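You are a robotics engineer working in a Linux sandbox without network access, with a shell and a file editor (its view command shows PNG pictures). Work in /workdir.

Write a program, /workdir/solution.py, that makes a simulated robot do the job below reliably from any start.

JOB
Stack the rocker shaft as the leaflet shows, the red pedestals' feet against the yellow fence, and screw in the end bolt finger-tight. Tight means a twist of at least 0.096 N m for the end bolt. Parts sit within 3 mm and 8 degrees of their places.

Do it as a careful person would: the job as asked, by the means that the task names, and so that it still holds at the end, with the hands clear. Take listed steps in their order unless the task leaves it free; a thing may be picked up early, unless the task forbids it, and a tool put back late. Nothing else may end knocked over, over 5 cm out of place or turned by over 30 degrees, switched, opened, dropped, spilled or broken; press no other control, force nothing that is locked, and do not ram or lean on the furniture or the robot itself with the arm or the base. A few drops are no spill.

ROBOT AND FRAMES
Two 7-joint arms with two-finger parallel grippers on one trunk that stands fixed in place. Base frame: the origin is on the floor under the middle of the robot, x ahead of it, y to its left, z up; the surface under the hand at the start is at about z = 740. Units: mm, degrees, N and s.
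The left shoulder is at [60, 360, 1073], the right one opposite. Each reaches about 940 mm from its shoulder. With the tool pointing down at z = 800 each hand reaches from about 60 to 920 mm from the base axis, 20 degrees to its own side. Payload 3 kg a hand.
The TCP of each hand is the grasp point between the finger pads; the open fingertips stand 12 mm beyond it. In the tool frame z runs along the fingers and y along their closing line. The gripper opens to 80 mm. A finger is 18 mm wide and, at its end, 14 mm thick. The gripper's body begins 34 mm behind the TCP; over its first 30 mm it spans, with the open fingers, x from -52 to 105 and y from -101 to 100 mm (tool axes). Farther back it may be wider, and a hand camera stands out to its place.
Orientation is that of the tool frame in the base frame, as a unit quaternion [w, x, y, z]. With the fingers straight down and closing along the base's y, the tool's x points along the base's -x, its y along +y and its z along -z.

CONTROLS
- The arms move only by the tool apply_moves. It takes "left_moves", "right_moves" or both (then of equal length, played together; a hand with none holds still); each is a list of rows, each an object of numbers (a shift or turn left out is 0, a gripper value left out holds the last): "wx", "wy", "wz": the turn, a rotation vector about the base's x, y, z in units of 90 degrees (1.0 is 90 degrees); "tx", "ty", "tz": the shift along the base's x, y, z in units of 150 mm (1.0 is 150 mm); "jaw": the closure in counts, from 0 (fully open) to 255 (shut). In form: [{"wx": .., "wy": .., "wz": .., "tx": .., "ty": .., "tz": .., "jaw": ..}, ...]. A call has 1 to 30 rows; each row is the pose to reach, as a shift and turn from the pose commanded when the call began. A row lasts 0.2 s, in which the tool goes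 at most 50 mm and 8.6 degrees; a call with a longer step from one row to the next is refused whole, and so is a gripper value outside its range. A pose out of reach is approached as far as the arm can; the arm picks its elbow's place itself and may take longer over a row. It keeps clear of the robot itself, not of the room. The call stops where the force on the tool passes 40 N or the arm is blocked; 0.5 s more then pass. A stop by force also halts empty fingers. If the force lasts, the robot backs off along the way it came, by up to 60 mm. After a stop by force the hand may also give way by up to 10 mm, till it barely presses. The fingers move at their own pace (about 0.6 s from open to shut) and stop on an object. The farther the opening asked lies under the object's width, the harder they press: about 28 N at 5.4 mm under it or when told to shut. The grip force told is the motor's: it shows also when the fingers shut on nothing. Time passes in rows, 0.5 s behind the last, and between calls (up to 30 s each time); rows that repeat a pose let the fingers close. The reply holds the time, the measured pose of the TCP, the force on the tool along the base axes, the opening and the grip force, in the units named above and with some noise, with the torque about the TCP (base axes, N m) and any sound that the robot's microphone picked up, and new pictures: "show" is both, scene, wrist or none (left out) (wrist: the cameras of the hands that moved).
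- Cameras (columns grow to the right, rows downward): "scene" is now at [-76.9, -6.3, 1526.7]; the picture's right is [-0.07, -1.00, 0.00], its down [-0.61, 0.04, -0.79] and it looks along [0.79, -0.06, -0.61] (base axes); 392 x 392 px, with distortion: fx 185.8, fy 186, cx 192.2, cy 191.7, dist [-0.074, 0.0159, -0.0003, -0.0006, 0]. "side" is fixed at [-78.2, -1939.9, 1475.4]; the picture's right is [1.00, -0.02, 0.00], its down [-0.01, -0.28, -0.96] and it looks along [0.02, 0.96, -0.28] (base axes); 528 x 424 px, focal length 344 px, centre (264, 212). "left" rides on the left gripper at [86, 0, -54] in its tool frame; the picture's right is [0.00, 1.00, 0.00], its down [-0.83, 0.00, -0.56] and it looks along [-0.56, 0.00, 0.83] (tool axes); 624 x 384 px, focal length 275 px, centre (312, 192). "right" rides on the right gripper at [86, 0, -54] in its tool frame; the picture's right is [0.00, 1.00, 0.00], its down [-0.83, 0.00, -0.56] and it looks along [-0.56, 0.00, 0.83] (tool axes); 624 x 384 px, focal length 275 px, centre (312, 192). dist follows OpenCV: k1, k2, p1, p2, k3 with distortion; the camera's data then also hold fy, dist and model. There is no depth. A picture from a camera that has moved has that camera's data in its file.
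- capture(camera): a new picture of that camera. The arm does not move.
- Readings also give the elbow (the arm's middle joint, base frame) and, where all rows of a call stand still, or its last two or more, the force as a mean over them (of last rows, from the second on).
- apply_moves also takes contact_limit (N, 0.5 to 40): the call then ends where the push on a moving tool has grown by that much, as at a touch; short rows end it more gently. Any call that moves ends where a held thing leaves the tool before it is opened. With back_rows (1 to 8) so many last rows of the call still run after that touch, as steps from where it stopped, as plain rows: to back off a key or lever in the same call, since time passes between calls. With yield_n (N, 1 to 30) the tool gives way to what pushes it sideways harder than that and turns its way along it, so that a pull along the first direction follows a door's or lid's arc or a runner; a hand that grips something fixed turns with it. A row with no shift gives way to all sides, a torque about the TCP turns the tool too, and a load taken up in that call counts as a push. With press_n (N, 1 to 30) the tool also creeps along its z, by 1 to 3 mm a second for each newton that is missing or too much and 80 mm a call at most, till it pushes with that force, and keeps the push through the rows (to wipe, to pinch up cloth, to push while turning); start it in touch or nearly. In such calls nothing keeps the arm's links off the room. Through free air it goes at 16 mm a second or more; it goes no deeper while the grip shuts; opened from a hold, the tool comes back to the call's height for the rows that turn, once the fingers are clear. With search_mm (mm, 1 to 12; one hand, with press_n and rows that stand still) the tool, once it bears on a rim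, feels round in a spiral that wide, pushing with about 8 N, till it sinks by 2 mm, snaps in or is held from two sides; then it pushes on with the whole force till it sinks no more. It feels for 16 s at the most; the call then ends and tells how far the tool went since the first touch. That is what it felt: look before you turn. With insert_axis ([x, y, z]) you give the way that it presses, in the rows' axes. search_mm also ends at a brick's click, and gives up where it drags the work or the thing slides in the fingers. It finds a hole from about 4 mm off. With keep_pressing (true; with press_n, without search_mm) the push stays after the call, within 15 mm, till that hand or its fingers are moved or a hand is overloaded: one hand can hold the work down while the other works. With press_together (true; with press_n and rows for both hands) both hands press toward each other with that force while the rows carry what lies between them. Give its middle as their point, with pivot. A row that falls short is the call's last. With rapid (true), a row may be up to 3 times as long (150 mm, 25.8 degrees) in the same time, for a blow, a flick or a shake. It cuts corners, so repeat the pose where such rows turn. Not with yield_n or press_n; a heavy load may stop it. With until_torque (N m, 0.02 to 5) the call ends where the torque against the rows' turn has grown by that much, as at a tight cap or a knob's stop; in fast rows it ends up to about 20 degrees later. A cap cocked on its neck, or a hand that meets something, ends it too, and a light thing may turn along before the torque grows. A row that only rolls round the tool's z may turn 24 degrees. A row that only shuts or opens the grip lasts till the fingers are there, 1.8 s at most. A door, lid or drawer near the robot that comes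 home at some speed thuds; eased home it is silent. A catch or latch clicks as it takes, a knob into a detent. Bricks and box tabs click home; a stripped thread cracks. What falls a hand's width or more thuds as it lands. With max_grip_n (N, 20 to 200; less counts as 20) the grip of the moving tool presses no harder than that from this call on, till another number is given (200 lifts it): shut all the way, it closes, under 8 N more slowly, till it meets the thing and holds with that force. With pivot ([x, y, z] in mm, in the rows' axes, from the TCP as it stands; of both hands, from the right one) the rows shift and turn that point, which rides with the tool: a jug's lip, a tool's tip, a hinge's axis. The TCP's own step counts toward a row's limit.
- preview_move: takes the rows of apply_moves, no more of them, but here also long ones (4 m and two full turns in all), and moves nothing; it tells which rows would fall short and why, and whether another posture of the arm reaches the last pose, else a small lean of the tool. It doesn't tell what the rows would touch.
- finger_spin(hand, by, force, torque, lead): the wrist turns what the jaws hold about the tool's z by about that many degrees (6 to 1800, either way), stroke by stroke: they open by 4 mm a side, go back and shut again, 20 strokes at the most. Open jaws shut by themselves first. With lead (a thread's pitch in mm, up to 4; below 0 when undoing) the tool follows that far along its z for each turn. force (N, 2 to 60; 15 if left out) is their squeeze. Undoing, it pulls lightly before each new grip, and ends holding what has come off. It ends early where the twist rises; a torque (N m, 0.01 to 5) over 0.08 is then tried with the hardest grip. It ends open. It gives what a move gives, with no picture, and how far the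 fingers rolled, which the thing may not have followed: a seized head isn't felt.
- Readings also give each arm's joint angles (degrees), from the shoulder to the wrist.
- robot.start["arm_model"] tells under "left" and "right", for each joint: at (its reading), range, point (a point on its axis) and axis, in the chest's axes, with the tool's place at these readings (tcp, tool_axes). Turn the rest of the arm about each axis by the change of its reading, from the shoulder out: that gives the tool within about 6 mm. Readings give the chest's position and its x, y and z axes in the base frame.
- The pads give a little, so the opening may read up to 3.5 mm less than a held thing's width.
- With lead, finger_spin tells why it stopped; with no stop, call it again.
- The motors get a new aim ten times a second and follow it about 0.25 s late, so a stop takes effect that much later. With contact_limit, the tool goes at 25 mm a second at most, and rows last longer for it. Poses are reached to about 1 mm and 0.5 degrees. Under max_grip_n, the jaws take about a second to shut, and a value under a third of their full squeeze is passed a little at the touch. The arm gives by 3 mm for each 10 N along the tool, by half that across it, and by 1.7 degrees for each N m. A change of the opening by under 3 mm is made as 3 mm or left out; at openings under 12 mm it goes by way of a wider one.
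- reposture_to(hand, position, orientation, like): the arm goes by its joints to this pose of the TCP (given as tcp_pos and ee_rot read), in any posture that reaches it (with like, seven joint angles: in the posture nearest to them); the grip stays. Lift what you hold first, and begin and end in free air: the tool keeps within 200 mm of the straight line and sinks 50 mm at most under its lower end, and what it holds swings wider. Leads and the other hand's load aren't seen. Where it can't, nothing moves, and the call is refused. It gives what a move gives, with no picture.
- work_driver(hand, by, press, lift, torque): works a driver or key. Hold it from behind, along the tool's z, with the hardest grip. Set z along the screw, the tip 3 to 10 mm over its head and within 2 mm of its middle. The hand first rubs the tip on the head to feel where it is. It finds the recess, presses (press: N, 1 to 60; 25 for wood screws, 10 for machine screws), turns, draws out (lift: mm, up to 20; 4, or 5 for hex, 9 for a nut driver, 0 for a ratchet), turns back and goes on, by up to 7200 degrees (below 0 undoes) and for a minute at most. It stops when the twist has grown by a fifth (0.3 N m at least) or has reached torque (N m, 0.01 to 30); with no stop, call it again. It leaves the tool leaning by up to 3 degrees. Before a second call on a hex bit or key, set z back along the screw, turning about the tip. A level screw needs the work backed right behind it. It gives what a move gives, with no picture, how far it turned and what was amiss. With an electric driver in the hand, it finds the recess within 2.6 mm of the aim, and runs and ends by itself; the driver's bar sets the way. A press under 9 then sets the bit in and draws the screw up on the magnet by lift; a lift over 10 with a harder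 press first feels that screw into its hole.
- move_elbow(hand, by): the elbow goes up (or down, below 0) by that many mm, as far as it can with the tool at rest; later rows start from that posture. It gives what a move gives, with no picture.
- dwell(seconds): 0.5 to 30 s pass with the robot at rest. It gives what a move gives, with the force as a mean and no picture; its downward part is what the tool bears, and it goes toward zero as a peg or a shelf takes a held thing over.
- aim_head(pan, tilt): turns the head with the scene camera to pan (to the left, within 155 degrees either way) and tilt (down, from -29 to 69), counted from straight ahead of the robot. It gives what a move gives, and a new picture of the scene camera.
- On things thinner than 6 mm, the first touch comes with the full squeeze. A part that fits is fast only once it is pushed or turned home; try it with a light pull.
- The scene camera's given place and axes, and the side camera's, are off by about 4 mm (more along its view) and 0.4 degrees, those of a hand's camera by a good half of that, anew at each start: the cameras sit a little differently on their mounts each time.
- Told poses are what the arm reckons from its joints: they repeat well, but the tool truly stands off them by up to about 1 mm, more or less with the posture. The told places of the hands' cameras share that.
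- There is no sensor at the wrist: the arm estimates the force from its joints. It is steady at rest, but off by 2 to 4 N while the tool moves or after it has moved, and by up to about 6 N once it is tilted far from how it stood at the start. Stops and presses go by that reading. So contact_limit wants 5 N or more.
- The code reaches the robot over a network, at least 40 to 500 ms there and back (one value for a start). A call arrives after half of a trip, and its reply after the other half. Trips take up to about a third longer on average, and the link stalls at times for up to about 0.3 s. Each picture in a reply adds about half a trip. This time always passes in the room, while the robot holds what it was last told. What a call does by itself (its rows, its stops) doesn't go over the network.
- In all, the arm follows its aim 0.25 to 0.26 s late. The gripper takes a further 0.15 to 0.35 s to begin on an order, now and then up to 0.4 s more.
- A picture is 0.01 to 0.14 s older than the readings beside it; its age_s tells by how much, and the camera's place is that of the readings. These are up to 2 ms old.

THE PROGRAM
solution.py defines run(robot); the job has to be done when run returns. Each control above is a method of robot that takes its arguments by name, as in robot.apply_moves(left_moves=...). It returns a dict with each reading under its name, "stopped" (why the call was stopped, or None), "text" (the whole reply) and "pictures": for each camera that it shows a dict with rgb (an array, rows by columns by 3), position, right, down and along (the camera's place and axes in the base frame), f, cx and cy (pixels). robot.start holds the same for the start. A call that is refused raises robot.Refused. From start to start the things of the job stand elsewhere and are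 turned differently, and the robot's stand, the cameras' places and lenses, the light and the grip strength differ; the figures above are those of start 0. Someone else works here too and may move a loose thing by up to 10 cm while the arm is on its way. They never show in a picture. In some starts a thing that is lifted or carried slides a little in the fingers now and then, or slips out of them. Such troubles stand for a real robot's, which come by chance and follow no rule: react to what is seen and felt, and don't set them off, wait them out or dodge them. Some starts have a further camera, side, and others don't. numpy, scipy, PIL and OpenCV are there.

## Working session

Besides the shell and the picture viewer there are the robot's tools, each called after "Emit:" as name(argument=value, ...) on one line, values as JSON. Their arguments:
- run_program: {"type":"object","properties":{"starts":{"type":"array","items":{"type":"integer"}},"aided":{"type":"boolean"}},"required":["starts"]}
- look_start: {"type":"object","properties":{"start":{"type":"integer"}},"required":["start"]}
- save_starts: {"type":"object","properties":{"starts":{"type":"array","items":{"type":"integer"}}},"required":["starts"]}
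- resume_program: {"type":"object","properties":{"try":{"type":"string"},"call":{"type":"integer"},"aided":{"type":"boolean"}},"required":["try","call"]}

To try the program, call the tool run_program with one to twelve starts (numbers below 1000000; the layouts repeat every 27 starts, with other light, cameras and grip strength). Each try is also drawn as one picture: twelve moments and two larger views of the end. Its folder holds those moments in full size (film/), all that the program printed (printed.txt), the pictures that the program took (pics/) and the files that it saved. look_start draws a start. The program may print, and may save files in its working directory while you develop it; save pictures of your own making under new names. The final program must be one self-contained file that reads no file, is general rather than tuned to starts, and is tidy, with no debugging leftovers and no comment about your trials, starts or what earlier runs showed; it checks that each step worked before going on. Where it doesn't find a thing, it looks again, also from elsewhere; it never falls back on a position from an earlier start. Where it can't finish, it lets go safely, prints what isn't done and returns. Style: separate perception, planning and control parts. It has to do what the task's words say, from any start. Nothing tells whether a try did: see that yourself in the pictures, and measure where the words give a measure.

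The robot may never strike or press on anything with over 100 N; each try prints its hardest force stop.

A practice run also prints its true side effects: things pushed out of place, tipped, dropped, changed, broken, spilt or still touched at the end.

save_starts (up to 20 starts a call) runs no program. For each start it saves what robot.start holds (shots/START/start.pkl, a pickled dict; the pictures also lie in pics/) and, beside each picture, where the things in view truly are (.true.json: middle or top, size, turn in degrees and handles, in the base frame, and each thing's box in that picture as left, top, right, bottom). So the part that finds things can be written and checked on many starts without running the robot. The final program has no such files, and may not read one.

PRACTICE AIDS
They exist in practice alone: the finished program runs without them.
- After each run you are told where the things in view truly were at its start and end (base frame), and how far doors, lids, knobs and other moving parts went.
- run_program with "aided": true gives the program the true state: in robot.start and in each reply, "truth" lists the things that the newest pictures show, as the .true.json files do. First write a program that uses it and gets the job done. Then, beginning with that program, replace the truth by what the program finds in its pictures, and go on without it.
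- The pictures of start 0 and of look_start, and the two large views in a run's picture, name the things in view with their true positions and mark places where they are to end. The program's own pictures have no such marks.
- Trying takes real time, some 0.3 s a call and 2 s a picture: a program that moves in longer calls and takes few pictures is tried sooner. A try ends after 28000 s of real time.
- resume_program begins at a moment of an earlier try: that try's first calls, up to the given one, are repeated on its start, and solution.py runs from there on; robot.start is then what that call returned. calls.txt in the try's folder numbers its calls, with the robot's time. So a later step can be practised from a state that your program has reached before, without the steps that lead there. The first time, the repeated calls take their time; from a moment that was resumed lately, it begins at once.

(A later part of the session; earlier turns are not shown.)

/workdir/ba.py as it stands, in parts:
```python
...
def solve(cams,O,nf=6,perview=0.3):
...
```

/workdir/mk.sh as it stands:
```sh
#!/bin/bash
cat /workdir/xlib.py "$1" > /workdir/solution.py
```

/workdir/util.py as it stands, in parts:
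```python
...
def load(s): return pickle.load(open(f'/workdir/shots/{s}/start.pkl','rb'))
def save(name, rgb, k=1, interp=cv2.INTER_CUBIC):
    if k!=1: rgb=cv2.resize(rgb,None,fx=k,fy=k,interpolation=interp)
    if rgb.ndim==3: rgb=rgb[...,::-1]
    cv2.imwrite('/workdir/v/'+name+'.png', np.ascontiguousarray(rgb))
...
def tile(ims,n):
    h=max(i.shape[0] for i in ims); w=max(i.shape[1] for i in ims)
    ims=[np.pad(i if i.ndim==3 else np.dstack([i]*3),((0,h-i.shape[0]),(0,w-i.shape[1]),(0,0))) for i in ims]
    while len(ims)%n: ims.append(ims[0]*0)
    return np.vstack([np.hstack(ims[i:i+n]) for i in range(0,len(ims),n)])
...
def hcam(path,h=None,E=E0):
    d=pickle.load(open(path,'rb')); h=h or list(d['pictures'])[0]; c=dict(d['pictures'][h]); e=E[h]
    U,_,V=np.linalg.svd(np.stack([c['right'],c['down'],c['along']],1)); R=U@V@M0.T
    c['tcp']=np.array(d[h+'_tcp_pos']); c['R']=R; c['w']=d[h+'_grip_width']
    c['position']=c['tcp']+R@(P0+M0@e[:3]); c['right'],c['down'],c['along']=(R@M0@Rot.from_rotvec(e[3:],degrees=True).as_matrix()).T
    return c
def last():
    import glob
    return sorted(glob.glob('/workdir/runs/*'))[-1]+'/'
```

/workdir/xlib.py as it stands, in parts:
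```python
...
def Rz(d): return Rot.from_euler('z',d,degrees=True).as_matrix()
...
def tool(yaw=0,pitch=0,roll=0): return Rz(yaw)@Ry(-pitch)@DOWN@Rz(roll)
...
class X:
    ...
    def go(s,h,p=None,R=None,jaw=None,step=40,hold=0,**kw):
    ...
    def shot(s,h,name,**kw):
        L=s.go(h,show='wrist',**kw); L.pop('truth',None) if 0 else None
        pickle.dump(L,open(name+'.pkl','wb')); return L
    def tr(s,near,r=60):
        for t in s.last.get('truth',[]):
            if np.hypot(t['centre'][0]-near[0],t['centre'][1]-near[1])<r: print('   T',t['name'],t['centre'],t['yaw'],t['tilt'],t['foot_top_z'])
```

Emit:
resume_program(try="runs/006_start0", call=23, aided=true)

```text
start 0: the program ran to its end; ended at 49 s after 7 calls; force stops 0; side effects: none; picture: runs/007_start0/film.png
truly, at the start (base frame, mm): exhaust rocker middle [592.0, 214.0, 747.0], turned 85.0 degrees; rocker pedestal middle [576.0, -24.0, 749.0], turned 175.0 degrees; intake rocker middle [579.0, 64.0, 747.0], turned 135.0 degrees; spacer spring middle [803.0, -254.0, 750.0], turned 45.0 degrees; intake rocker middle [641.0, 215.0, 747.0], turned 85.0 degrees; rocker pedestal middle [765.0, -148.0, 749.0], turned 169.0 degrees; exhaust rocker middle [674.0, 104.0, 747.0], turned -102.0 degrees; copper ring middle [605.0, -125.0, 766.0], turned -86.0 degrees; oil feed banjo middle [748.0, -243.0, 745.0], turned -11.0 degrees; copper ring middle [605.0, -175.0, 766.0], turned -95.0 degrees; exhaust rocker middle [744.0, 119.0, 747.0], turned -77.0 degrees; rocker pedestal middle [797.0, -1.0, 749.0], turned -74.0 degrees; intake rocker middle [742.0, 225.0, 747.0], turned -99.0 degrees; spacer spring middle [497.0, -66.0, 750.0], turned -146.0 degrees; intake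 rocker middle [834.0, 104.0, 747.0], turned -178.0 degrees; rocker pedestal middle [844.0, -166.0, 749.0], turned -173.0 degrees
truly, at the end (base frame, mm): exhaust rocker middle [709.0, -5.0, 781.0], turned -79.0 degrees; rocker pedestal middle [576.0, -24.0, 749.0], turned 175.0 degrees; intake rocker middle [579.0, 64.0, 747.0], turned 135.0 degrees; spacer spring middle [803.0, -254.0, 750.0], turned 45.0 degrees; intake rocker middle [641.0, 215.0, 747.0], turned 85.0 degrees; rocker pedestal middle [765.0, -148.0, 749.0], turned 169.0 degrees; exhaust rocker middle [674.0, 104.0, 747.0], turned -102.0 degrees; copper ring middle [605.0, -125.0, 766.0], turned -86.0 degrees; oil feed banjo middle [748.0, -243.0, 745.0], turned -11.0 degrees; copper ring middle [605.0, -175.0, 766.0], turned -95.0 degrees; exhaust rocker middle [744.0, 119.0, 747.0], turned -77.0 degrees; rocker pedestal middle [797.0, -1.0, 749.0], turned -74.0 degrees; intake rocker middle [742.0, 225.0, 747.0], turned -99.0 degrees; spacer spring middle [497.0, -66.0, 750.0], turned -146.0 degrees; intake rocker middle [834.0, 104.0, 747.0], turned -178.0 degrees; rocker pedestal middle [844.0, -166.0, 749.0], turned -173.0 degrees
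go [7.100e+02 3.000e-01 1.036e+03] t 38.0 left [709.4, -0.2, 1036.7] [0.0, 0.722, 0.691, 0.0] F [0.3, -3.1, 1.6] T [0.1, 0.02, 0.07] w 24.2 28.1 q [19.4, 39.7, 14.9, 66.5, -9.8, 74.9, -59.0] None []
go [7.100e+02 3.000e-01 1.024e+03] t 39.6 left [710.0, -1.0, 1026.0] [0.001, 0.725, 0.688, 0.0] F [-0.5, -4.3, 4.0] T [0.09, -0.13, 0.12] w 24.2 27.7 q [19.2, 40.0, 14.9, 67.7, -9.9, 73.3, -59.4] None []
go [7.100e+02 3.000e-01 1.024e+03] t 40.5 left [710.0, -1.0, 1025.9] [0.001, 0.725, 0.688, 0.0] F [-0.3, -4.6, 3.8] T [0.1, -0.12, 0.13] w 24.2 27.8 q [19.2, 40.0, 14.9, 67.7, -9.9, 73.3, -59.4] None []
   T exhaust rocker [708.0, -5.0, 1019.0] -89.0 3 [1010.0, 1027.0]
go [7.100e+02 3.000e-01 1.024e+03] t 43.2 left [710.0, -1.0, 1025.9] [0.001, 0.725, 0.689, 0.0] F [-1.0, -1.1, 2.1] T [0.07, -0.11, 0.12] w 32.2 0.1 q [19.3, 40.1, 14.9, 67.5, -9.9, 73.5, -59.3] None []
go [ 710.    0. 1070.] t 44.4 left [710.0, 0.5, 1069.7] [0.001, 0.725, 0.688, -0.001] F [-1.1, 0.4, 1.1] T [-0.02, -0.15, 0.0] w 32.2 0.0 q [19.6, 39.4, 15.1, 62.1, -9.6, 79.5, -59.8] None []
go [ 640.    0. 1070.] t 47.7 left [639.9, 0.5, 1070.4] [-0.172, -0.004, 0.985, 0.0] F [-0.2, 0.2, 2.9] T [0.05, -0.2, -0.04] w 32.2 0.0 q [26.2, 40.3, 4.4, 57.5, 7.1, 99.5, 30.6] None []
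go [ 640.    0. 1070.] t 48.6 left [640.2, 0.4, 1070.1] [-0.172, -0.002, 0.985, 0.0] F [-0.5, 0.5, 1.0] T [-0.02, -0.1, -0.01] w 32.2 0.1 q [26.2, 40.4, 4.4, 57.4, 7.0, 99.5, 30.4] None []
   T exhaust rocker [709.0, -5.0, 781.0] -79.0 0 [774.0, 788.0]
```

```bash
cd /workdir
cat > e6.py <<'E'
np.set_printoptions(suppress=True)
S=np.array([709.9,-0.3,1021.8])
def U(a): return np.array([np.cos(np.radians(a)),np.sin(np.radians(a))])
def find(x,near,name):
    c=[t for t in x.last['truth'] if name in t['name']]
    return min(c,key=lambda t:np.linalg.norm(np.array(t['centre'])-near)) if c else None
def bore(t):
    c=np.array(t['centre'][:2]); a=t['yaw']
    if 'rocker' in t['name'] and 'ped' not in t['name']: return c-6.7*U(a)+2.2*U(a+90)
    if 'ped' in t['name']: return c-8.5*U(a+90)
    if 'banjo' in t['name']: return c+7.5*U(a+90)
    return c
def turn(x,h,p,y0,y1):
    n=int(abs(y1-y0)//120)+1; p0=x.cmd[h][0]
    for i in range(1,n+1): x.go(h,p0+(np.array(p)-p0)*i/n,tool(y0+(y1-y0)*i/n))
Y={'left':0,'right':0}
def job(x,h,name,c,yaw,gy,py,off,z,w,depth,tag,bottom=740):
    sh=x.show; x.show=lambda *a:None
    b=bore(dict(name=name,centre=c,yaw=yaw)); g=b+off; sg=1 if h=='left' else -1
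    turn(x,h,[*g,1080],Y[h],gy); x.go(h,[*g,z+30],jaw=w); x.go(h,[*g,z],step=15,hold=2); x.go(h,jaw=0); sh(h,tag+' grip')
    x.go(h,[*g,1060]); 
    o=(Rz(py-gy)@np.r_[off,0])[:2]
    turn(x,h,[*(S[:2]+o),1060],gy,py); Y[h]=py; x.shot(h,tag+'_a'); 
    t=find(x,[*S[:2],1050],name); print('  in hand',t and (t['centre'],t['yaw'],t['tilt'],bore(t).round(1)))
    zz=S[2]+z-bottom
    x.go(h,[*(S[:2]+o),zz+4],hold=2); sh(h,'  over')
    x.go(h,[*(S[:2]+o),zz-depth],step=3,contact_limit=6,hold=2); x.shot(h,tag+'_b'); sh(h,'  on')
    t=find(x,[*S[:2],1020],name); print('  on',t and (t['centre'],t['yaw'],t['tilt']))
    x.go(h,jaw=x.last[h+'_grip_width']+8,hold=4); sh(h,'  open')
    x.go(h,[*(S[:2]+o),1070]); x.shot(h,tag+'_c'); x.tr(S,25)
    x.show=sh
def run(robot):
    x=X(robot)
    x.show=lambda h,t='':print(t,x.last[h+'_tcp_pos'],x.last[h+'_wrist_force'],x.last[h+'_grip_width'],x.last['stopped'],[l for l in x.last['text'].split('\n') if not l.startswith(('left_','right_','chest','head','t:','left joints','right joints'))])
    def park(h): turn(x,h,[520,300 if h=='left' else -300,1100],Y[h],0); Y[h]=0
    park('right'); Z=np.zeros(2)
    job(x,'left','exhaust',[592,214,747],85,85,-90,Z,753.5,42,10,'r1')
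    job(x,'left','intake',[641,215,747],85,85,-90,Z,753.5,42,10,'r2')
    job(x,'left','intake',[742,225,747],-99,-99,-90,Z,753.5,42,10,'r3')
    park('left')
    job(x,'right','pedestal',[576,-24,749],175,85,180,Z,753.5,50,10,'p1')
    job(x,'right','spring',[497,-66,750],0,0,0,Z,755,40,10,'s1')
    job(x,'right','ring',[605,-125,766],0,90,90,Z,770,40,8,'c1',764)
    job(x,'right','banjo',[748,-243,745],-11,79,180,Z,753.5,42,8,'b1')
    job(x,'right','pedestal',[765,-148,749],169,-11,90,8.5*U(259),753.5,60,10,'p2')
    job(x,'right','washer',[605,-225,766],0,90,90,Z,770,44,8,'w1',764)
    x.go('right',[654,-238,1070]); x.go('right',[654,-238,800]); x.shot('right','bolt0'); x.tr([654,-238],30)
    x.go('right',[654,-238,900]); x.go('right',[600,-238,900],tool(90,30)); x.go('right',[654,-260,815],tool(90,35)); x.shot('right','bolt1'); x.tr([654,-238],30)
    x.go('right',[654,-238,830],tool(90))
E
./mk.sh e6.py
```

```text
(no output)
```

Emit:
run_program(starts=[0], aided=true)

```text
start 0: the program ran to its end; ended at 241 s after 132 calls; force stops 0; side effects: shaft pedestal was dropped, not set down; shaft intake was dropped, not set down; shaft intake was dropped, not set down; shaft pedestal was dropped, not set down; picture: runs/008_start0/film.png
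truly, at the start (base frame, mm): exhaust rocker middle [592.0, 214.0, 747.0], turned 85.0 degrees; rocker pedestal middle [576.0, -24.0, 749.0], turned 175.0 degrees; intake rocker middle [579.0, 64.0, 747.0], turned 135.0 degrees; spacer spring middle [803.0, -254.0, 750.0], turned 45.0 degrees; intake rocker middle [641.0, 215.0, 747.0], turned 85.0 degrees; rocker pedestal middle [765.0, -148.0, 749.0], turned 169.0 degrees; exhaust rocker middle [674.0, 104.0, 747.0], turned -102.0 degrees; copper ring middle [605.0, -125.0, 766.0], turned -86.0 degrees; oil feed banjo middle [748.0, -243.0, 745.0], turned -11.0 degrees; copper ring middle [605.0, -175.0, 766.0], turned -95.0 degrees; exhaust rocker middle [744.0, 119.0, 747.0], turned -77.0 degrees; rocker pedestal middle [797.0, -1.0, 749.0], turned -74.0 degrees; intake rocker middle [742.0, 225.0, 747.0], turned -99.0 degrees; spacer spring middle [497.0, -66.0, 750.0], turned -146.0 degrees; intake rocker middle [834.0, 104.0, 747.0], turned -178.0 degrees; rocker pedestal middle [844.0, -166.0, 749.0], turned -173.0 degrees
truly, at the end (base frame, mm): exhaust rocker middle [709.0, -5.0, 781.0], turned -79.0 degrees; rocker pedestal middle [718.0, 0.0, 797.0], turned -89.0 degrees; intake rocker middle [579.0, 64.0, 747.0], turned 135.0 degrees; spacer spring middle [803.0, -254.0, 750.0], turned 45.0 degrees; rocker pedestal middle [718.0, -1.0, 850.0], turned -92.0 degrees; exhaust rocker middle [674.0, 104.0, 747.0], turned -102.0 degrees; copper ring middle [710.0, 0.0, 828.0], turned -86.0 degrees; oil feed banjo middle [717.0, 1.0, 836.0], turned 101.0 degrees; copper ring middle [605.0, -175.0, 766.0], turned -95.0 degrees; exhaust rocker middle [744.0, 119.0, 747.0], turned -77.0 degrees; rocker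 pedestal middle [797.0, -1.0, 749.0], turned -74.0 degrees; intake rocker middle [635.0, 296.0, 747.0], turned 75.0 degrees; spacer spring middle [710.0, 0.0, 816.0], turned -146.0 degrees; intake rocker middle [834.0, 104.0, 747.0], turned -178.0 degrees; rocker pedestal middle [844.0, -166.0, 749.0], turned -173.0 degrees; exhaust rocker middle [829.0, 193.0, 747.0], turned -79.0 degrees
))
  over [710.0, -0.5, 1039.0] [-0.3, -0.3, 0.1] 25.8 None []
  on [709.6, -0.2, 1027.4] [-0.5, -0.9, 0.6] 25.8 None []
  on ([718.0, 1.0, 1019.0], 97.0, 1)
  open [709.6, -0.2, 1027.4] [0.0, -0.9, 1.2] 33.8 None []
   T exhaust rocker [709.0, -5.0, 781.0] -79.0 0 [774.0, 788.0]
   T rocker pedestal [718.0, 0.0, 797.0] -89.0 0 [788.0, 806.0]
   T copper ring [710.0, 0.0, 828.0] -86.0 0 [826.0, 831.0]
   T oil feed banjo [717.0, 1.0, 836.0] 101.0 0 [831.0, 841.0]
   T spacer spring [710.0, 0.0, 816.0] -146.0 0 [806.0, 826.0]
p2 grip [764.9, -147.8, 753.2] [0.1, 0.0, 1.8] 43.0 None []
  in hand ([718.0, 0.0, 1056.0], -91.0, 0, array([709.5,   0.1]))
  over [718.5, -0.0, 1038.9] [1.1, 0.0, -0.2] 43.0 None []
  on [718.6, -0.2, 1025.2] [0.4, -0.2, 1.2] 43.0 None []
  on ([718.0, 0.0, 1021.0], -91.0, 0)
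  open [718.6, -0.2, 1025.1] [0.4, -0.4, 1.8] 50.8 None []
   T exhaust rocker [709.0, -5.0, 781.0] -79.0 0 [774.0, 788.0]
   T rocker pedestal [718.0, 0.0, 797.0] -89.0 0 [788.0, 806.0]
   T rocker pedestal [718.0, -1.0, 850.0] -92.0 0 [841.0, 859.0]
   T copper ring [710.0, 0.0, 828.0] -86.0 0 [826.0, 831.0]
   T oil feed banjo [717.0, 1.0, 836.0] 101.0 0 [831.0, 841.0]
   T spacer spring [710.0, 0.0, 816.0] -146.0 0 [806.0, 826.0]
w1 grip [604.9, -225.0, 770.1] [0.4, -0.3, 1.5] 26.5 None []
  in hand None
  over [709.5, -0.3, 1031.6] [0.2, -0.5, 0.9] 26.5 None []
  on [709.7, -0.2, 1019.4] [-0.1, 0.5, 1.8] 26.5 None []
  on None
  open [709.7, -0.1, 1019.4] [-0.1, 0.4, 1.9] 34.5 None []
   T exhaust rocker [709.0, -5.0, 781.0] -79.0 0 [774.0, 788.0]
   T rocker pedestal [718.0, 0.0, 797.0] -89.0 0 [788.0, 806.0]
   T rocker pedestal [718.0, -1.0, 850.0] -92.0 0 [841.0, 859.0]
   T copper ring [710.0, 0.0, 828.0] -86.0 0 [826.0, 831.0]
   T oil feed banjo [717.0, 1.0, 836.0] 101.0 0 [831.0, 841.0]
   T spacer spring [710.0, 0.0, 816.0] -146.0 0 [806.0, 826.0]
go [ 654. -238. 1070.] [654.1, -237.9, 1069.3] [0.3, 0.5, -0.1] 34.5 None []
go [ 654. -238.  800.] [654.4, -237.2, 800.4] [0.5, -0.6, 0.3] 34.5 None []
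go [ 654. -238.  800.] [654.0, -237.6, 800.1] [0.3, -0.8, 0.2] 34.5 None []
go [ 654. -238.  900.] [654.1, -237.6, 899.8] [0.2, 0.3, -1.0] 34.5 None []
go [ 600. -238.  900.] [600.0, -238.3, 899.8] [1.0, -1.6, 0.0] 34.5 None []
go [ 654. -260.  815.] [653.8, -259.8, 815.5] [-1.6, -0.3, 1.0] 34.5 None []
go [ 654. -260.  815.] [653.7, -260.2, 814.9] [-0.7, -0.3, 1.3] 34.5 None []
go [ 654. -238.  830.] [654.0, -237.9, 830.1] [0.3, -1.0, 0.0] 34.5 None []
```

```bash
cd /workdir; python3 -c "
from util import *
R=last(); print(R); print(''.join(l[:170]+'\n' for l in open(R+'printed.txt').read().split('\n') if not l.startswith('go')))
ims=[hcam(R+n+'_b.pkl')['rgb'][190:384,202:422] for n in 'r2 p1 s1 c1 b1 p2 w1'.split()]+[hcam(R+'w1_c.pkl')['rgb'][0:194,202:422]]
save('a',tile(ims,4),2)
"; tail -1 runs/008*/calls.txt
```

```text
/workdir/runs/008_start0/
r1 grip [593.2, 213.0, 760.2] [-3.1, -1.6, 15.6] 23.9 None []
  in hand ([708.0, -1.0, 1046.0], -85.0, 1, array([709.6,   5.9]))
  over [709.8, -1.2, 1040.6] [0.8, -1.6, 2.2] 23.9 None []
  on [709.8, -0.5, 1039.3] [-1.0, -1.0, 1.5] 23.9 None []
  on ([709.0, -3.0, 1028.0], -83.0, 20)
  open [709.8, -0.5, 1039.3] [-0.9, -1.1, 1.3] 32.0 None []
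   T exhaust rocker [709.0, -3.0, 1028.0] -83.0 20 [1009.0, 1046.0]
r2 grip [641.3, 215.4, 753.9] [-0.9, 0.2, 1.0] 24.2 None []
  in hand ([708.0, 1.0, 1053.0], -97.0, 1, array([711. ,   7.4]))
  over [709.9, -0.2, 1039.1] [-0.9, 0.1, -0.5] 24.2 None []
  on [709.8, -0.4, 1037.3] [-0.9, 0.4, 1.0] 24.2 None []
  on ([708.0, 1.0, 1030.0], -97.0, 1)
  open [709.8, -0.4, 1037.4] [0.6, -0.4, 1.3] 32.2 None ['heard: thud']
   T exhaust rocker [709.0, -5.0, 781.0] -79.0 0 [774.0, 788.0]
r3 grip [741.7, 225.5, 753.4] [-0.5, -0.8, 2.1] 24.4 None []
  in hand ([708.0, 0.0, 1052.0], -87.0, 1, array([709.8,   6.8]))
  over [709.6, -0.4, 1039.3] [-1.5, -0.2, 0.0] 24.2 None []
  on [709.7, -0.5, 1037.1] [-1.5, 0.2, -0.1] 24.2 None []
  on ([708.0, -1.0, 1030.0], -87.0, 2)
  open [709.7, -0.5, 1037.1] [-1.5, 0.2, 0.9] 32.2 None ['heard: thud']
   T exhaust rocker [709.0, -5.0, 781.0] -79.0 0 [774.0, 788.0]
p1 grip [576.6, -15.1, 753.0] [-1.2, -1.0, 2.0] 30.1 None []
  in hand ([719.0, 0.0, 1056.0], -89.0, 0, array([710.5,  -0.1]))
  over [710.1, -0.0, 1039.1] [0.7, -0.8, 0.1] 30.1 None []
  on [709.6, -0.0, 1025.0] [0.9, -0.2, 1.9] 30.1 None []
  on ([718.0, 0.0, 1021.0], -89.0, 0)
  open [709.6, -0.0, 1025.0] [0.9, 0.0, 2.5] 38.2 None ['heard: thud']
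   T exhaust rocker [709.0, -5.0, 781.0] -79.0 0 [774.0, 788.0]
   T rocker pedestal [718.0, 0.0, 797.0] -89.0 2 [788.0, 807.0]
s1 grip [496.8, -66.0, 754.9] [0.4, -0.4, 1.0] 20.2 None []
  in hand ([710.0, 0.0, 1055.0], -146.0, 0, array([710.,   0.]))
  over [709.8, -0.5, 1040.6] [0.1, 0.6, 0.2] 20.2 None []
  on [709.9, -0.5, 1026.3] [0.1, -0.6, 1.9] 20.2 None []
  on ([710.0, 0.0, 1022.0], -146.0, 0)
  open [709.9, -0.5, 1026.3] [0.2, -0.5, 1.9] 28.3 None ['heard: thud']
   T exhaust rocker [709.0, -5.0, 781.0] -79.0 0 [774.0, 788.0]
   T rocker pedestal [718.0, 0.0, 797.0] -89.0 0 [788.0, 806.0]
   T spacer spring [710.0, 0.0, 816.0] -146.0 0 [806.0, 826.0]
c1 grip [605.0, -125.1, 769.4] [-0.5, -1.2, 1.1] 21.6 None []
  in hand ([710.0, -1.0, 1057.0], -86.0, 0, array([710.,  -1.]))
  over [710.0, -0.3, 1031.8] [-0.1, 0.3, 1.7] 21.6 None []
  on [710.0, -0.3, 1019.5] [0.0, 0.7, 1.7] 21.6 None []
  on ([710.0, 0.0, 1017.0], -86.0, 0)
  open [710.0, -0.3, 1019.5] [-0.1, 0.8, 1.7] 29.7 None ['heard: thud']
   T exhaust rocker [709.0, -5.0, 781.0] -79.0 0 [774.0, 788.0]
   T rocker pedestal [718.0, 0.0, 797.0] -89.0 0 [788.0, 806.0]
   T copper ring [710.0, 0.0, 828.0] -86.0 0 [826.0, 831.0]
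   T spacer spring [710.0, 0.0, 816.0] -146.0 0 [806.0, 826.0]
b1 grip [749.3, -235.2, 753.3] [-0.6, 0.1, 1.2] 25.8 None []
  in hand ([718.0, 0.0, 1051.0], 97.0, 1, array([710.6,  -0.9]))
  over [710.0, -0.5, 1039.0] [-0.3, -0.3, 0.1] 25.8 None []
  on [709.6, -0.2, 1027.4] [-0.5, -0.9, 0.6] 25.8 None []
  on ([718.0, 1.0, 1019.0], 97.0, 1)
  open [709.6, -0.2, 1027.4] [0.0, -0.9, 1.2] 33.8 None []
   T exhaust rocker [709.0, -5.0, 781.0] -79.0 0 [774.0, 788.0]
   T rocker pedestal [718.0, 0.0, 797.0] -89.0 0 [788.0, 806.0]
   T copper ring [710.0, 0.0, 828.0] -86.0 0 [826.0, 831.0]
   T oil feed banjo [717.0, 1.0, 836.0] 101.0 0 [831.0, 841.0]
   T spacer spring [710.0, 0.0, 816.0] -146.0 0 [806.0, 826.0]
p2 grip [764.9, -147.8, 753.2] [0.1, 0.0, 1.8] 43.0 None []
  in hand ([718.0, 0.0, 1056.0], -91.0, 0, array([709.5,   0.1]))
  over [718.5, -0.0, 1038.9] [1.1, 0.0, -0.2] 43.0 None []
  on [718.6, -0.2, 1025.2] [0.4, -0.2, 1.2] 43.0 None []
  on ([718.0, 0.0, 1021.0], -91.0, 0)
  open [718.6, -0.2, 1025.1] [0.4, -0.4, 1.8] 50.8 None []
   T exhaust rocker [709.0, -5.0, 781.0] -79.0 0 [774.0, 788.0]
   T rocker pedestal [718.0, 0.0, 797.0] -89.0 0 [788.0, 806.0]
   T rocker pedestal [718.0, -1.0, 850.0] -92.0 0 [841.0, 859.0]
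   T copper ring [710.0, 0.0, 828.0] -86.0 0 [826.0, 831.0]
   T oil feed banjo [717.0, 1.0, 836.0] 101.0 0 [831.0, 841.0]
   T spacer spring [710.0, 0.0, 816.0] -146.0 0 [806.0, 826.0]
w1 grip [604.9, -225.0, 770.1] [0.4, -0.3, 1.5] 26.5 None []
  in hand None
  over [709.5, -0.3, 1031.6] [0.2, -0.5, 0.9] 26.5 None []
  on [709.7, -0.2, 1019.4] [-0.1, 0.5, 1.8] 26.5 None []
  on None
  open [709.7, -0.1, 1019.4] [-0.1, 0.4, 1.9] 34.5 None []
   T exhaust rocker [709.0, -5.0, 781.0] -79.0 0 [774.0, 788.0]
   T rocker pedestal [718.0, 0.0, 797.0] -89.0 0 [788.0, 806.0]
   T rocker pedestal [718.0, -1.0, 850.0] -92.0 0 [841.0, 859.0]
   T copper ring [710.0, 0.0, 828.0] -86.0 0 [826.0, 831.0]
   T oil feed banjo [717.0, 1.0, 836.0] 101.0 0 [831.0, 841.0]
   T spacer spring [710.0, 0.0, 816.0] -146.0 0 [806.0, 826.0]


132 241.3 s apply_moves
```

View /workdir/v/a.png

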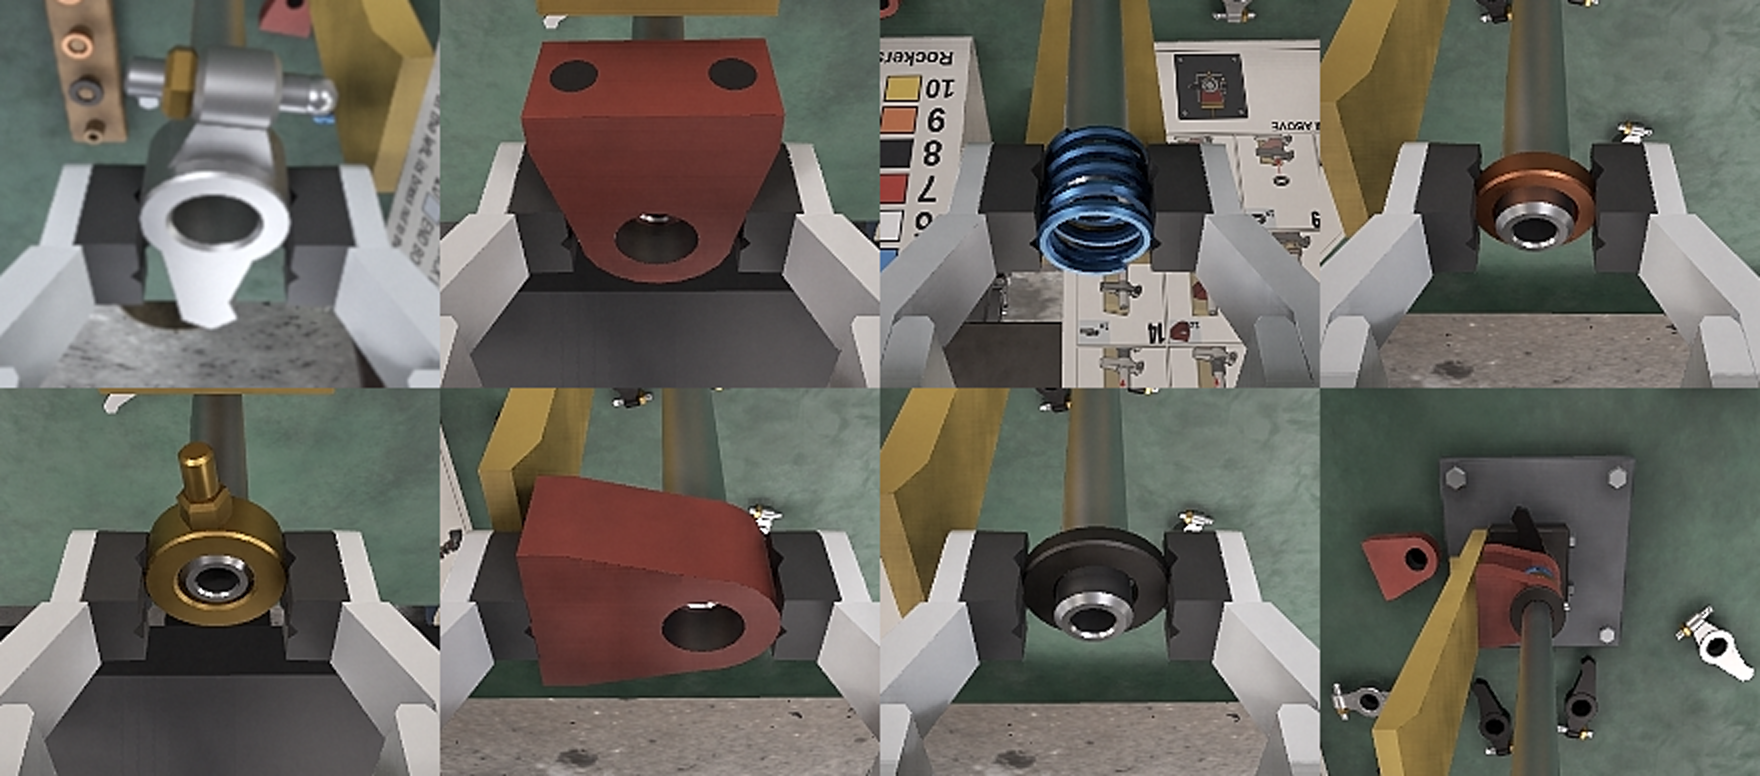

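```bash
cd /workdir
cat > kin.py <<'E'
import numpy as np
from scipy.spatial.transform import Rotation as Rot
def rod(a,t):
    K=np.array([[0,-a[2],a[1]],[a[2],0,-a[0]],[-a[1],a[0],0]]); return np.eye(3)+np.sin(t)*K+(1-np.cos(t))*K@K
class Kin:
    def __init__(s,start,h):
        m=start['arm_model'][h]; o=np.array(start['chest position'])
        s.q0=np.array(m['at']); s.lim=np.array(m['range']); s.P=np.array(m['point'])+o; s.A=np.array(m['axis']); s.A/=np.linalg.norm(s.A,axis=1,keepdims=True)
        s.t=np.array(m['tcp'])+o; s.R=Rot.from_matrix(np.array(m['tool_axes']).T).as_matrix()
    def fk(s,q):
        R=np.eye(3); t=np.zeros(3); P=[];A=[]
        for i in range(7):
            P.append(R@s.P[i]+t); A.append(R@s.A[i]); Q=rod(s.A[i],np.radians(q[i]-s.q0[i])); t=t+R@(s.P[i]-Q@s.P[i]); R=R@Q
        return R@s.t+t,R@s.R,np.array(P),np.array(A)
    def ik(s,p,R,q,n=60):
        q=np.array(q,float)
        for _ in range(n):
            t,Rt,P,A=s.fk(q); e=np.r_[(p-t)/300,Rot.from_matrix(R@Rt.T).as_rotvec()]
            if np.abs(e).max()<1e-4: break
            J=np.vstack([np.cross(A,t-P).T/300,A.T]); d=J.T@np.linalg.solve(J@J.T+1e-3*np.eye(6),e)
            q=np.clip(q+np.degrees(d)*min(1,.3/np.abs(d).max()),s.lim[:,0],s.lim[:,1])
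        return q,np.abs(e).max()
E
cat > e7.py <<'E'
def U(a): return np.array([np.cos(np.radians(a)),np.sin(np.radians(a))])
def job(x,h,g,yaw,z,w,H):
    x.go(h,[*g,900],tool(yaw)); x.go(h,[*g,z+30],jaw=w); x.go(h,[*g,z],step=15,hold=2); x.go(h,jaw=0)
    x.go(h,[*g,z+H],hold=2); L=x.go(h,jaw=w,hold=6); print(g,H,[l for l in L['text'].split('\n') if 'heard' in l]); x.go(h,[*g,950],tool(0))
def run(robot):
    x=X(robot); x.show=lambda *a:None
    x.go('right',[500,-200,950]); x.go('left',[500,200,950])
    job(x,'left',[589.2,207.5],85,753.5,42,15)
    job(x,'left',[638.2,208.5],85,753.5,42,30)
    job(x,'left',[745.2,231.3],-99,753.5,42,55)
    x.go('left',[500,300,950])
    job(x,'right',[576.7,-15.5],85,753.5,50,22)
    job(x,'right',[497,-66],0,755,40,150)
    x.go('right',[600,-200,950])
    job(x,'right',[749.4,-235.6],79,753.5,42,150)
    job(x,'right',[765,-148],-11,753.5,60,42)
    job(x,'right',[844,-166],7,753.5,60,75)
E
./mk.sh e7.py
python3 -c "
from util import *
from kin import *
from xlib import tool
st=load(0)
k=Kin(st,'left')
for az in (0,-25,-50,-70,-90):
  for roll in (0,-180):
    q=k.q0.copy(); 
    for a in np.linspace(0,1,12): q,e=k.ik(k.t+(np.array([710,0,1030])-k.t)*a,tool((az+roll)*a),q)
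    out=[(q.round().astype(int).tolist(),round(e,2))]
    for a in np.linspace(0,1,12): q,e=k.ik(np.array([710,0,1030]),tool(az,75*a,-roll),q)
    out.append((q.round().astype(int).tolist(),round(e,2)))
    for a in np.linspace(0,1,12): q,e=k.ik(np.array([710,0,1030-245*a]),tool(az,75,-roll),q)
    out.append((q.round().astype(int).tolist(),round(e,2)))
    print(az,roll,*['%s %s'%o for o in out])
"
```

```text
0 0 [22, 40, 11, 67, -7, 74, 32] 0.0 [-19, 42, 62, 109, -135, 60, 119] 0.01 [-16, 79, 57, 101, -164, 74, 119] 0.04
0 -180 [18, 40, 17, 67, -11, 74, -146] 0.0 [52, 26, -22, 104, -118, 31, -39] 0.0 [49, 54, -17, 94, -128, 43, -16] 0.0
-25 0 [22, 40, 11, 67, -8, 74, 7] 0.0 [59, 41, -37, 114, -3, -33, 25] 0.14 [77, 99, -67, 98, 13, -33, 76] 0.26
-25 -180 [17, 40, 18, 67, -12, 74, -171] 0.0 [62, 42, -41, 114, -4, -33, -151] 0.13 [77, 99, -67, 98, 13, -33, -104] 0.26
-50 0 [21, 40, 12, 67, -8, 74, -17] 0.0 [-31, 67, 75, 115, 6, -27, -70] 0.0 [-25, 99, 62, 98, -31, -29, -64] 0.0
-50 -180 [17, 40, 19, 67, -12, 74, -195] 0.0 [-24, 54, 57, 113, -24, -29, -209] 0.0 [-15, 87, 45, 92, -44, -33, -209] 0.05
-70 0 [20, 40, 13, 67, -9, 74, -37] 0.0 [-33, 58, 75, 105, 61, 9, -124] 0.0 [-28, 88, 68, 93, 56, 9, -146] 0.0
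-70 -180 [5, 45, 38, 66, -26, 77, -209] 0.01 [-40, 94, 85, 104, -67, 12, -209] 0.0 [-38, 99, 77, 95, -69, 7, -209] 0.42
-90 0 [20, 40, 14, 67, -9, 74, -57] 0.0 [-22, 46, 52, 95, 57, 46, -117] 0.0 [-14, 73, 44, 83, 54, 43, -133] 0.0
-90 -180 [-10, 74, 91, 63, -76, 98, -209] 0.12 [-37, 99, 101, 97, -58, 43, -209] 0.22 [-39, 99, 87, 93, -58, 31, -209] 0.56
```

Emit:
run_program(starts=[0], aided=true)

```text
start 0: the program ran to its end; ended at 118 s after 60 calls; force stops 0; side effects: none; picture: runs/009_start0/film.png
truly, at the start (base frame, mm): exhaust rocker middle [592.0, 214.0, 747.0], turned 85.0 degrees; rocker pedestal middle [576.0, -24.0, 749.0], turned 175.0 degrees; intake rocker middle [579.0, 64.0, 747.0], turned 135.0 degrees; spacer spring middle [803.0, -254.0, 750.0], turned 45.0 degrees; intake rocker middle [641.0, 215.0, 747.0], turned 85.0 degrees; rocker pedestal middle [765.0, -148.0, 749.0], turned 169.0 degrees; exhaust rocker middle [674.0, 104.0, 747.0], turned -102.0 degrees; copper ring middle [605.0, -125.0, 766.0], turned -86.0 degrees; oil feed banjo middle [748.0, -243.0, 745.0], turned -11.0 degrees; copper ring middle [605.0, -175.0, 766.0], turned -95.0 degrees; exhaust rocker middle [744.0, 119.0, 747.0], turned -77.0 degrees; rocker pedestal middle [797.0, -1.0, 749.0], turned -74.0 degrees; intake rocker middle [742.0, 225.0, 747.0], turned -99.0 degrees; spacer spring middle [497.0, -66.0, 750.0], turned -146.0 degrees; intake rocker middle [834.0, 104.0, 747.0], turned -178.0 degrees; rocker pedestal middle [844.0, -166.0, 749.0], turned -173.0 degrees
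truly, at the end (base frame, mm): exhaust rocker middle [591.0, 214.0, 747.0], turned 85.0 degrees; rocker pedestal middle [576.0, -20.0, 749.0], turned 176.0 degrees; intake rocker middle [579.0, 64.0, 747.0], turned 135.0 degrees; spacer spring middle [803.0, -254.0, 750.0], turned 45.0 degrees; intake rocker middle [673.0, 226.0, 749.0], turned 68.0 degrees; rocker pedestal middle [765.0, -147.0, 749.0], turned 169.0 degrees; exhaust rocker middle [674.0, 104.0, 747.0], turned -102.0 degrees; copper ring middle [605.0, -125.0, 766.0], turned -86.0 degrees; oil feed banjo middle [748.0, -243.0, 745.0], turned -11.0 degrees; exhaust rocker middle [744.0, 119.0, 747.0], turned -77.0 degrees; rocker pedestal middle [797.0, -1.0, 749.0], turned -74.0 degrees; intake rocker middle [740.0, 225.0, 747.0], turned -99.0 degrees; spacer spring middle [498.0, -66.0, 750.0], turned -146.0 degrees; intake rocker middle [834.0, 104.0, 747.0], turned -178.0 degrees; rocker pedestal middle [844.0, -166.0, 749.0], turned -173.0 degrees; exhaust rocker middle [829.0, 193.0, 747.0], turned -79.0 degrees
[589.2, 207.5] 15 []
[638.2, 208.5] 30 []
[745.2, 231.3] 55 []
[576.7, -15.5] 22 []
[497, -66] 150 ['heard: thud']
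[749.4, -235.6] 150 ['heard: thud']
[765, -148] 42 []
[844, -166] 75 []
```

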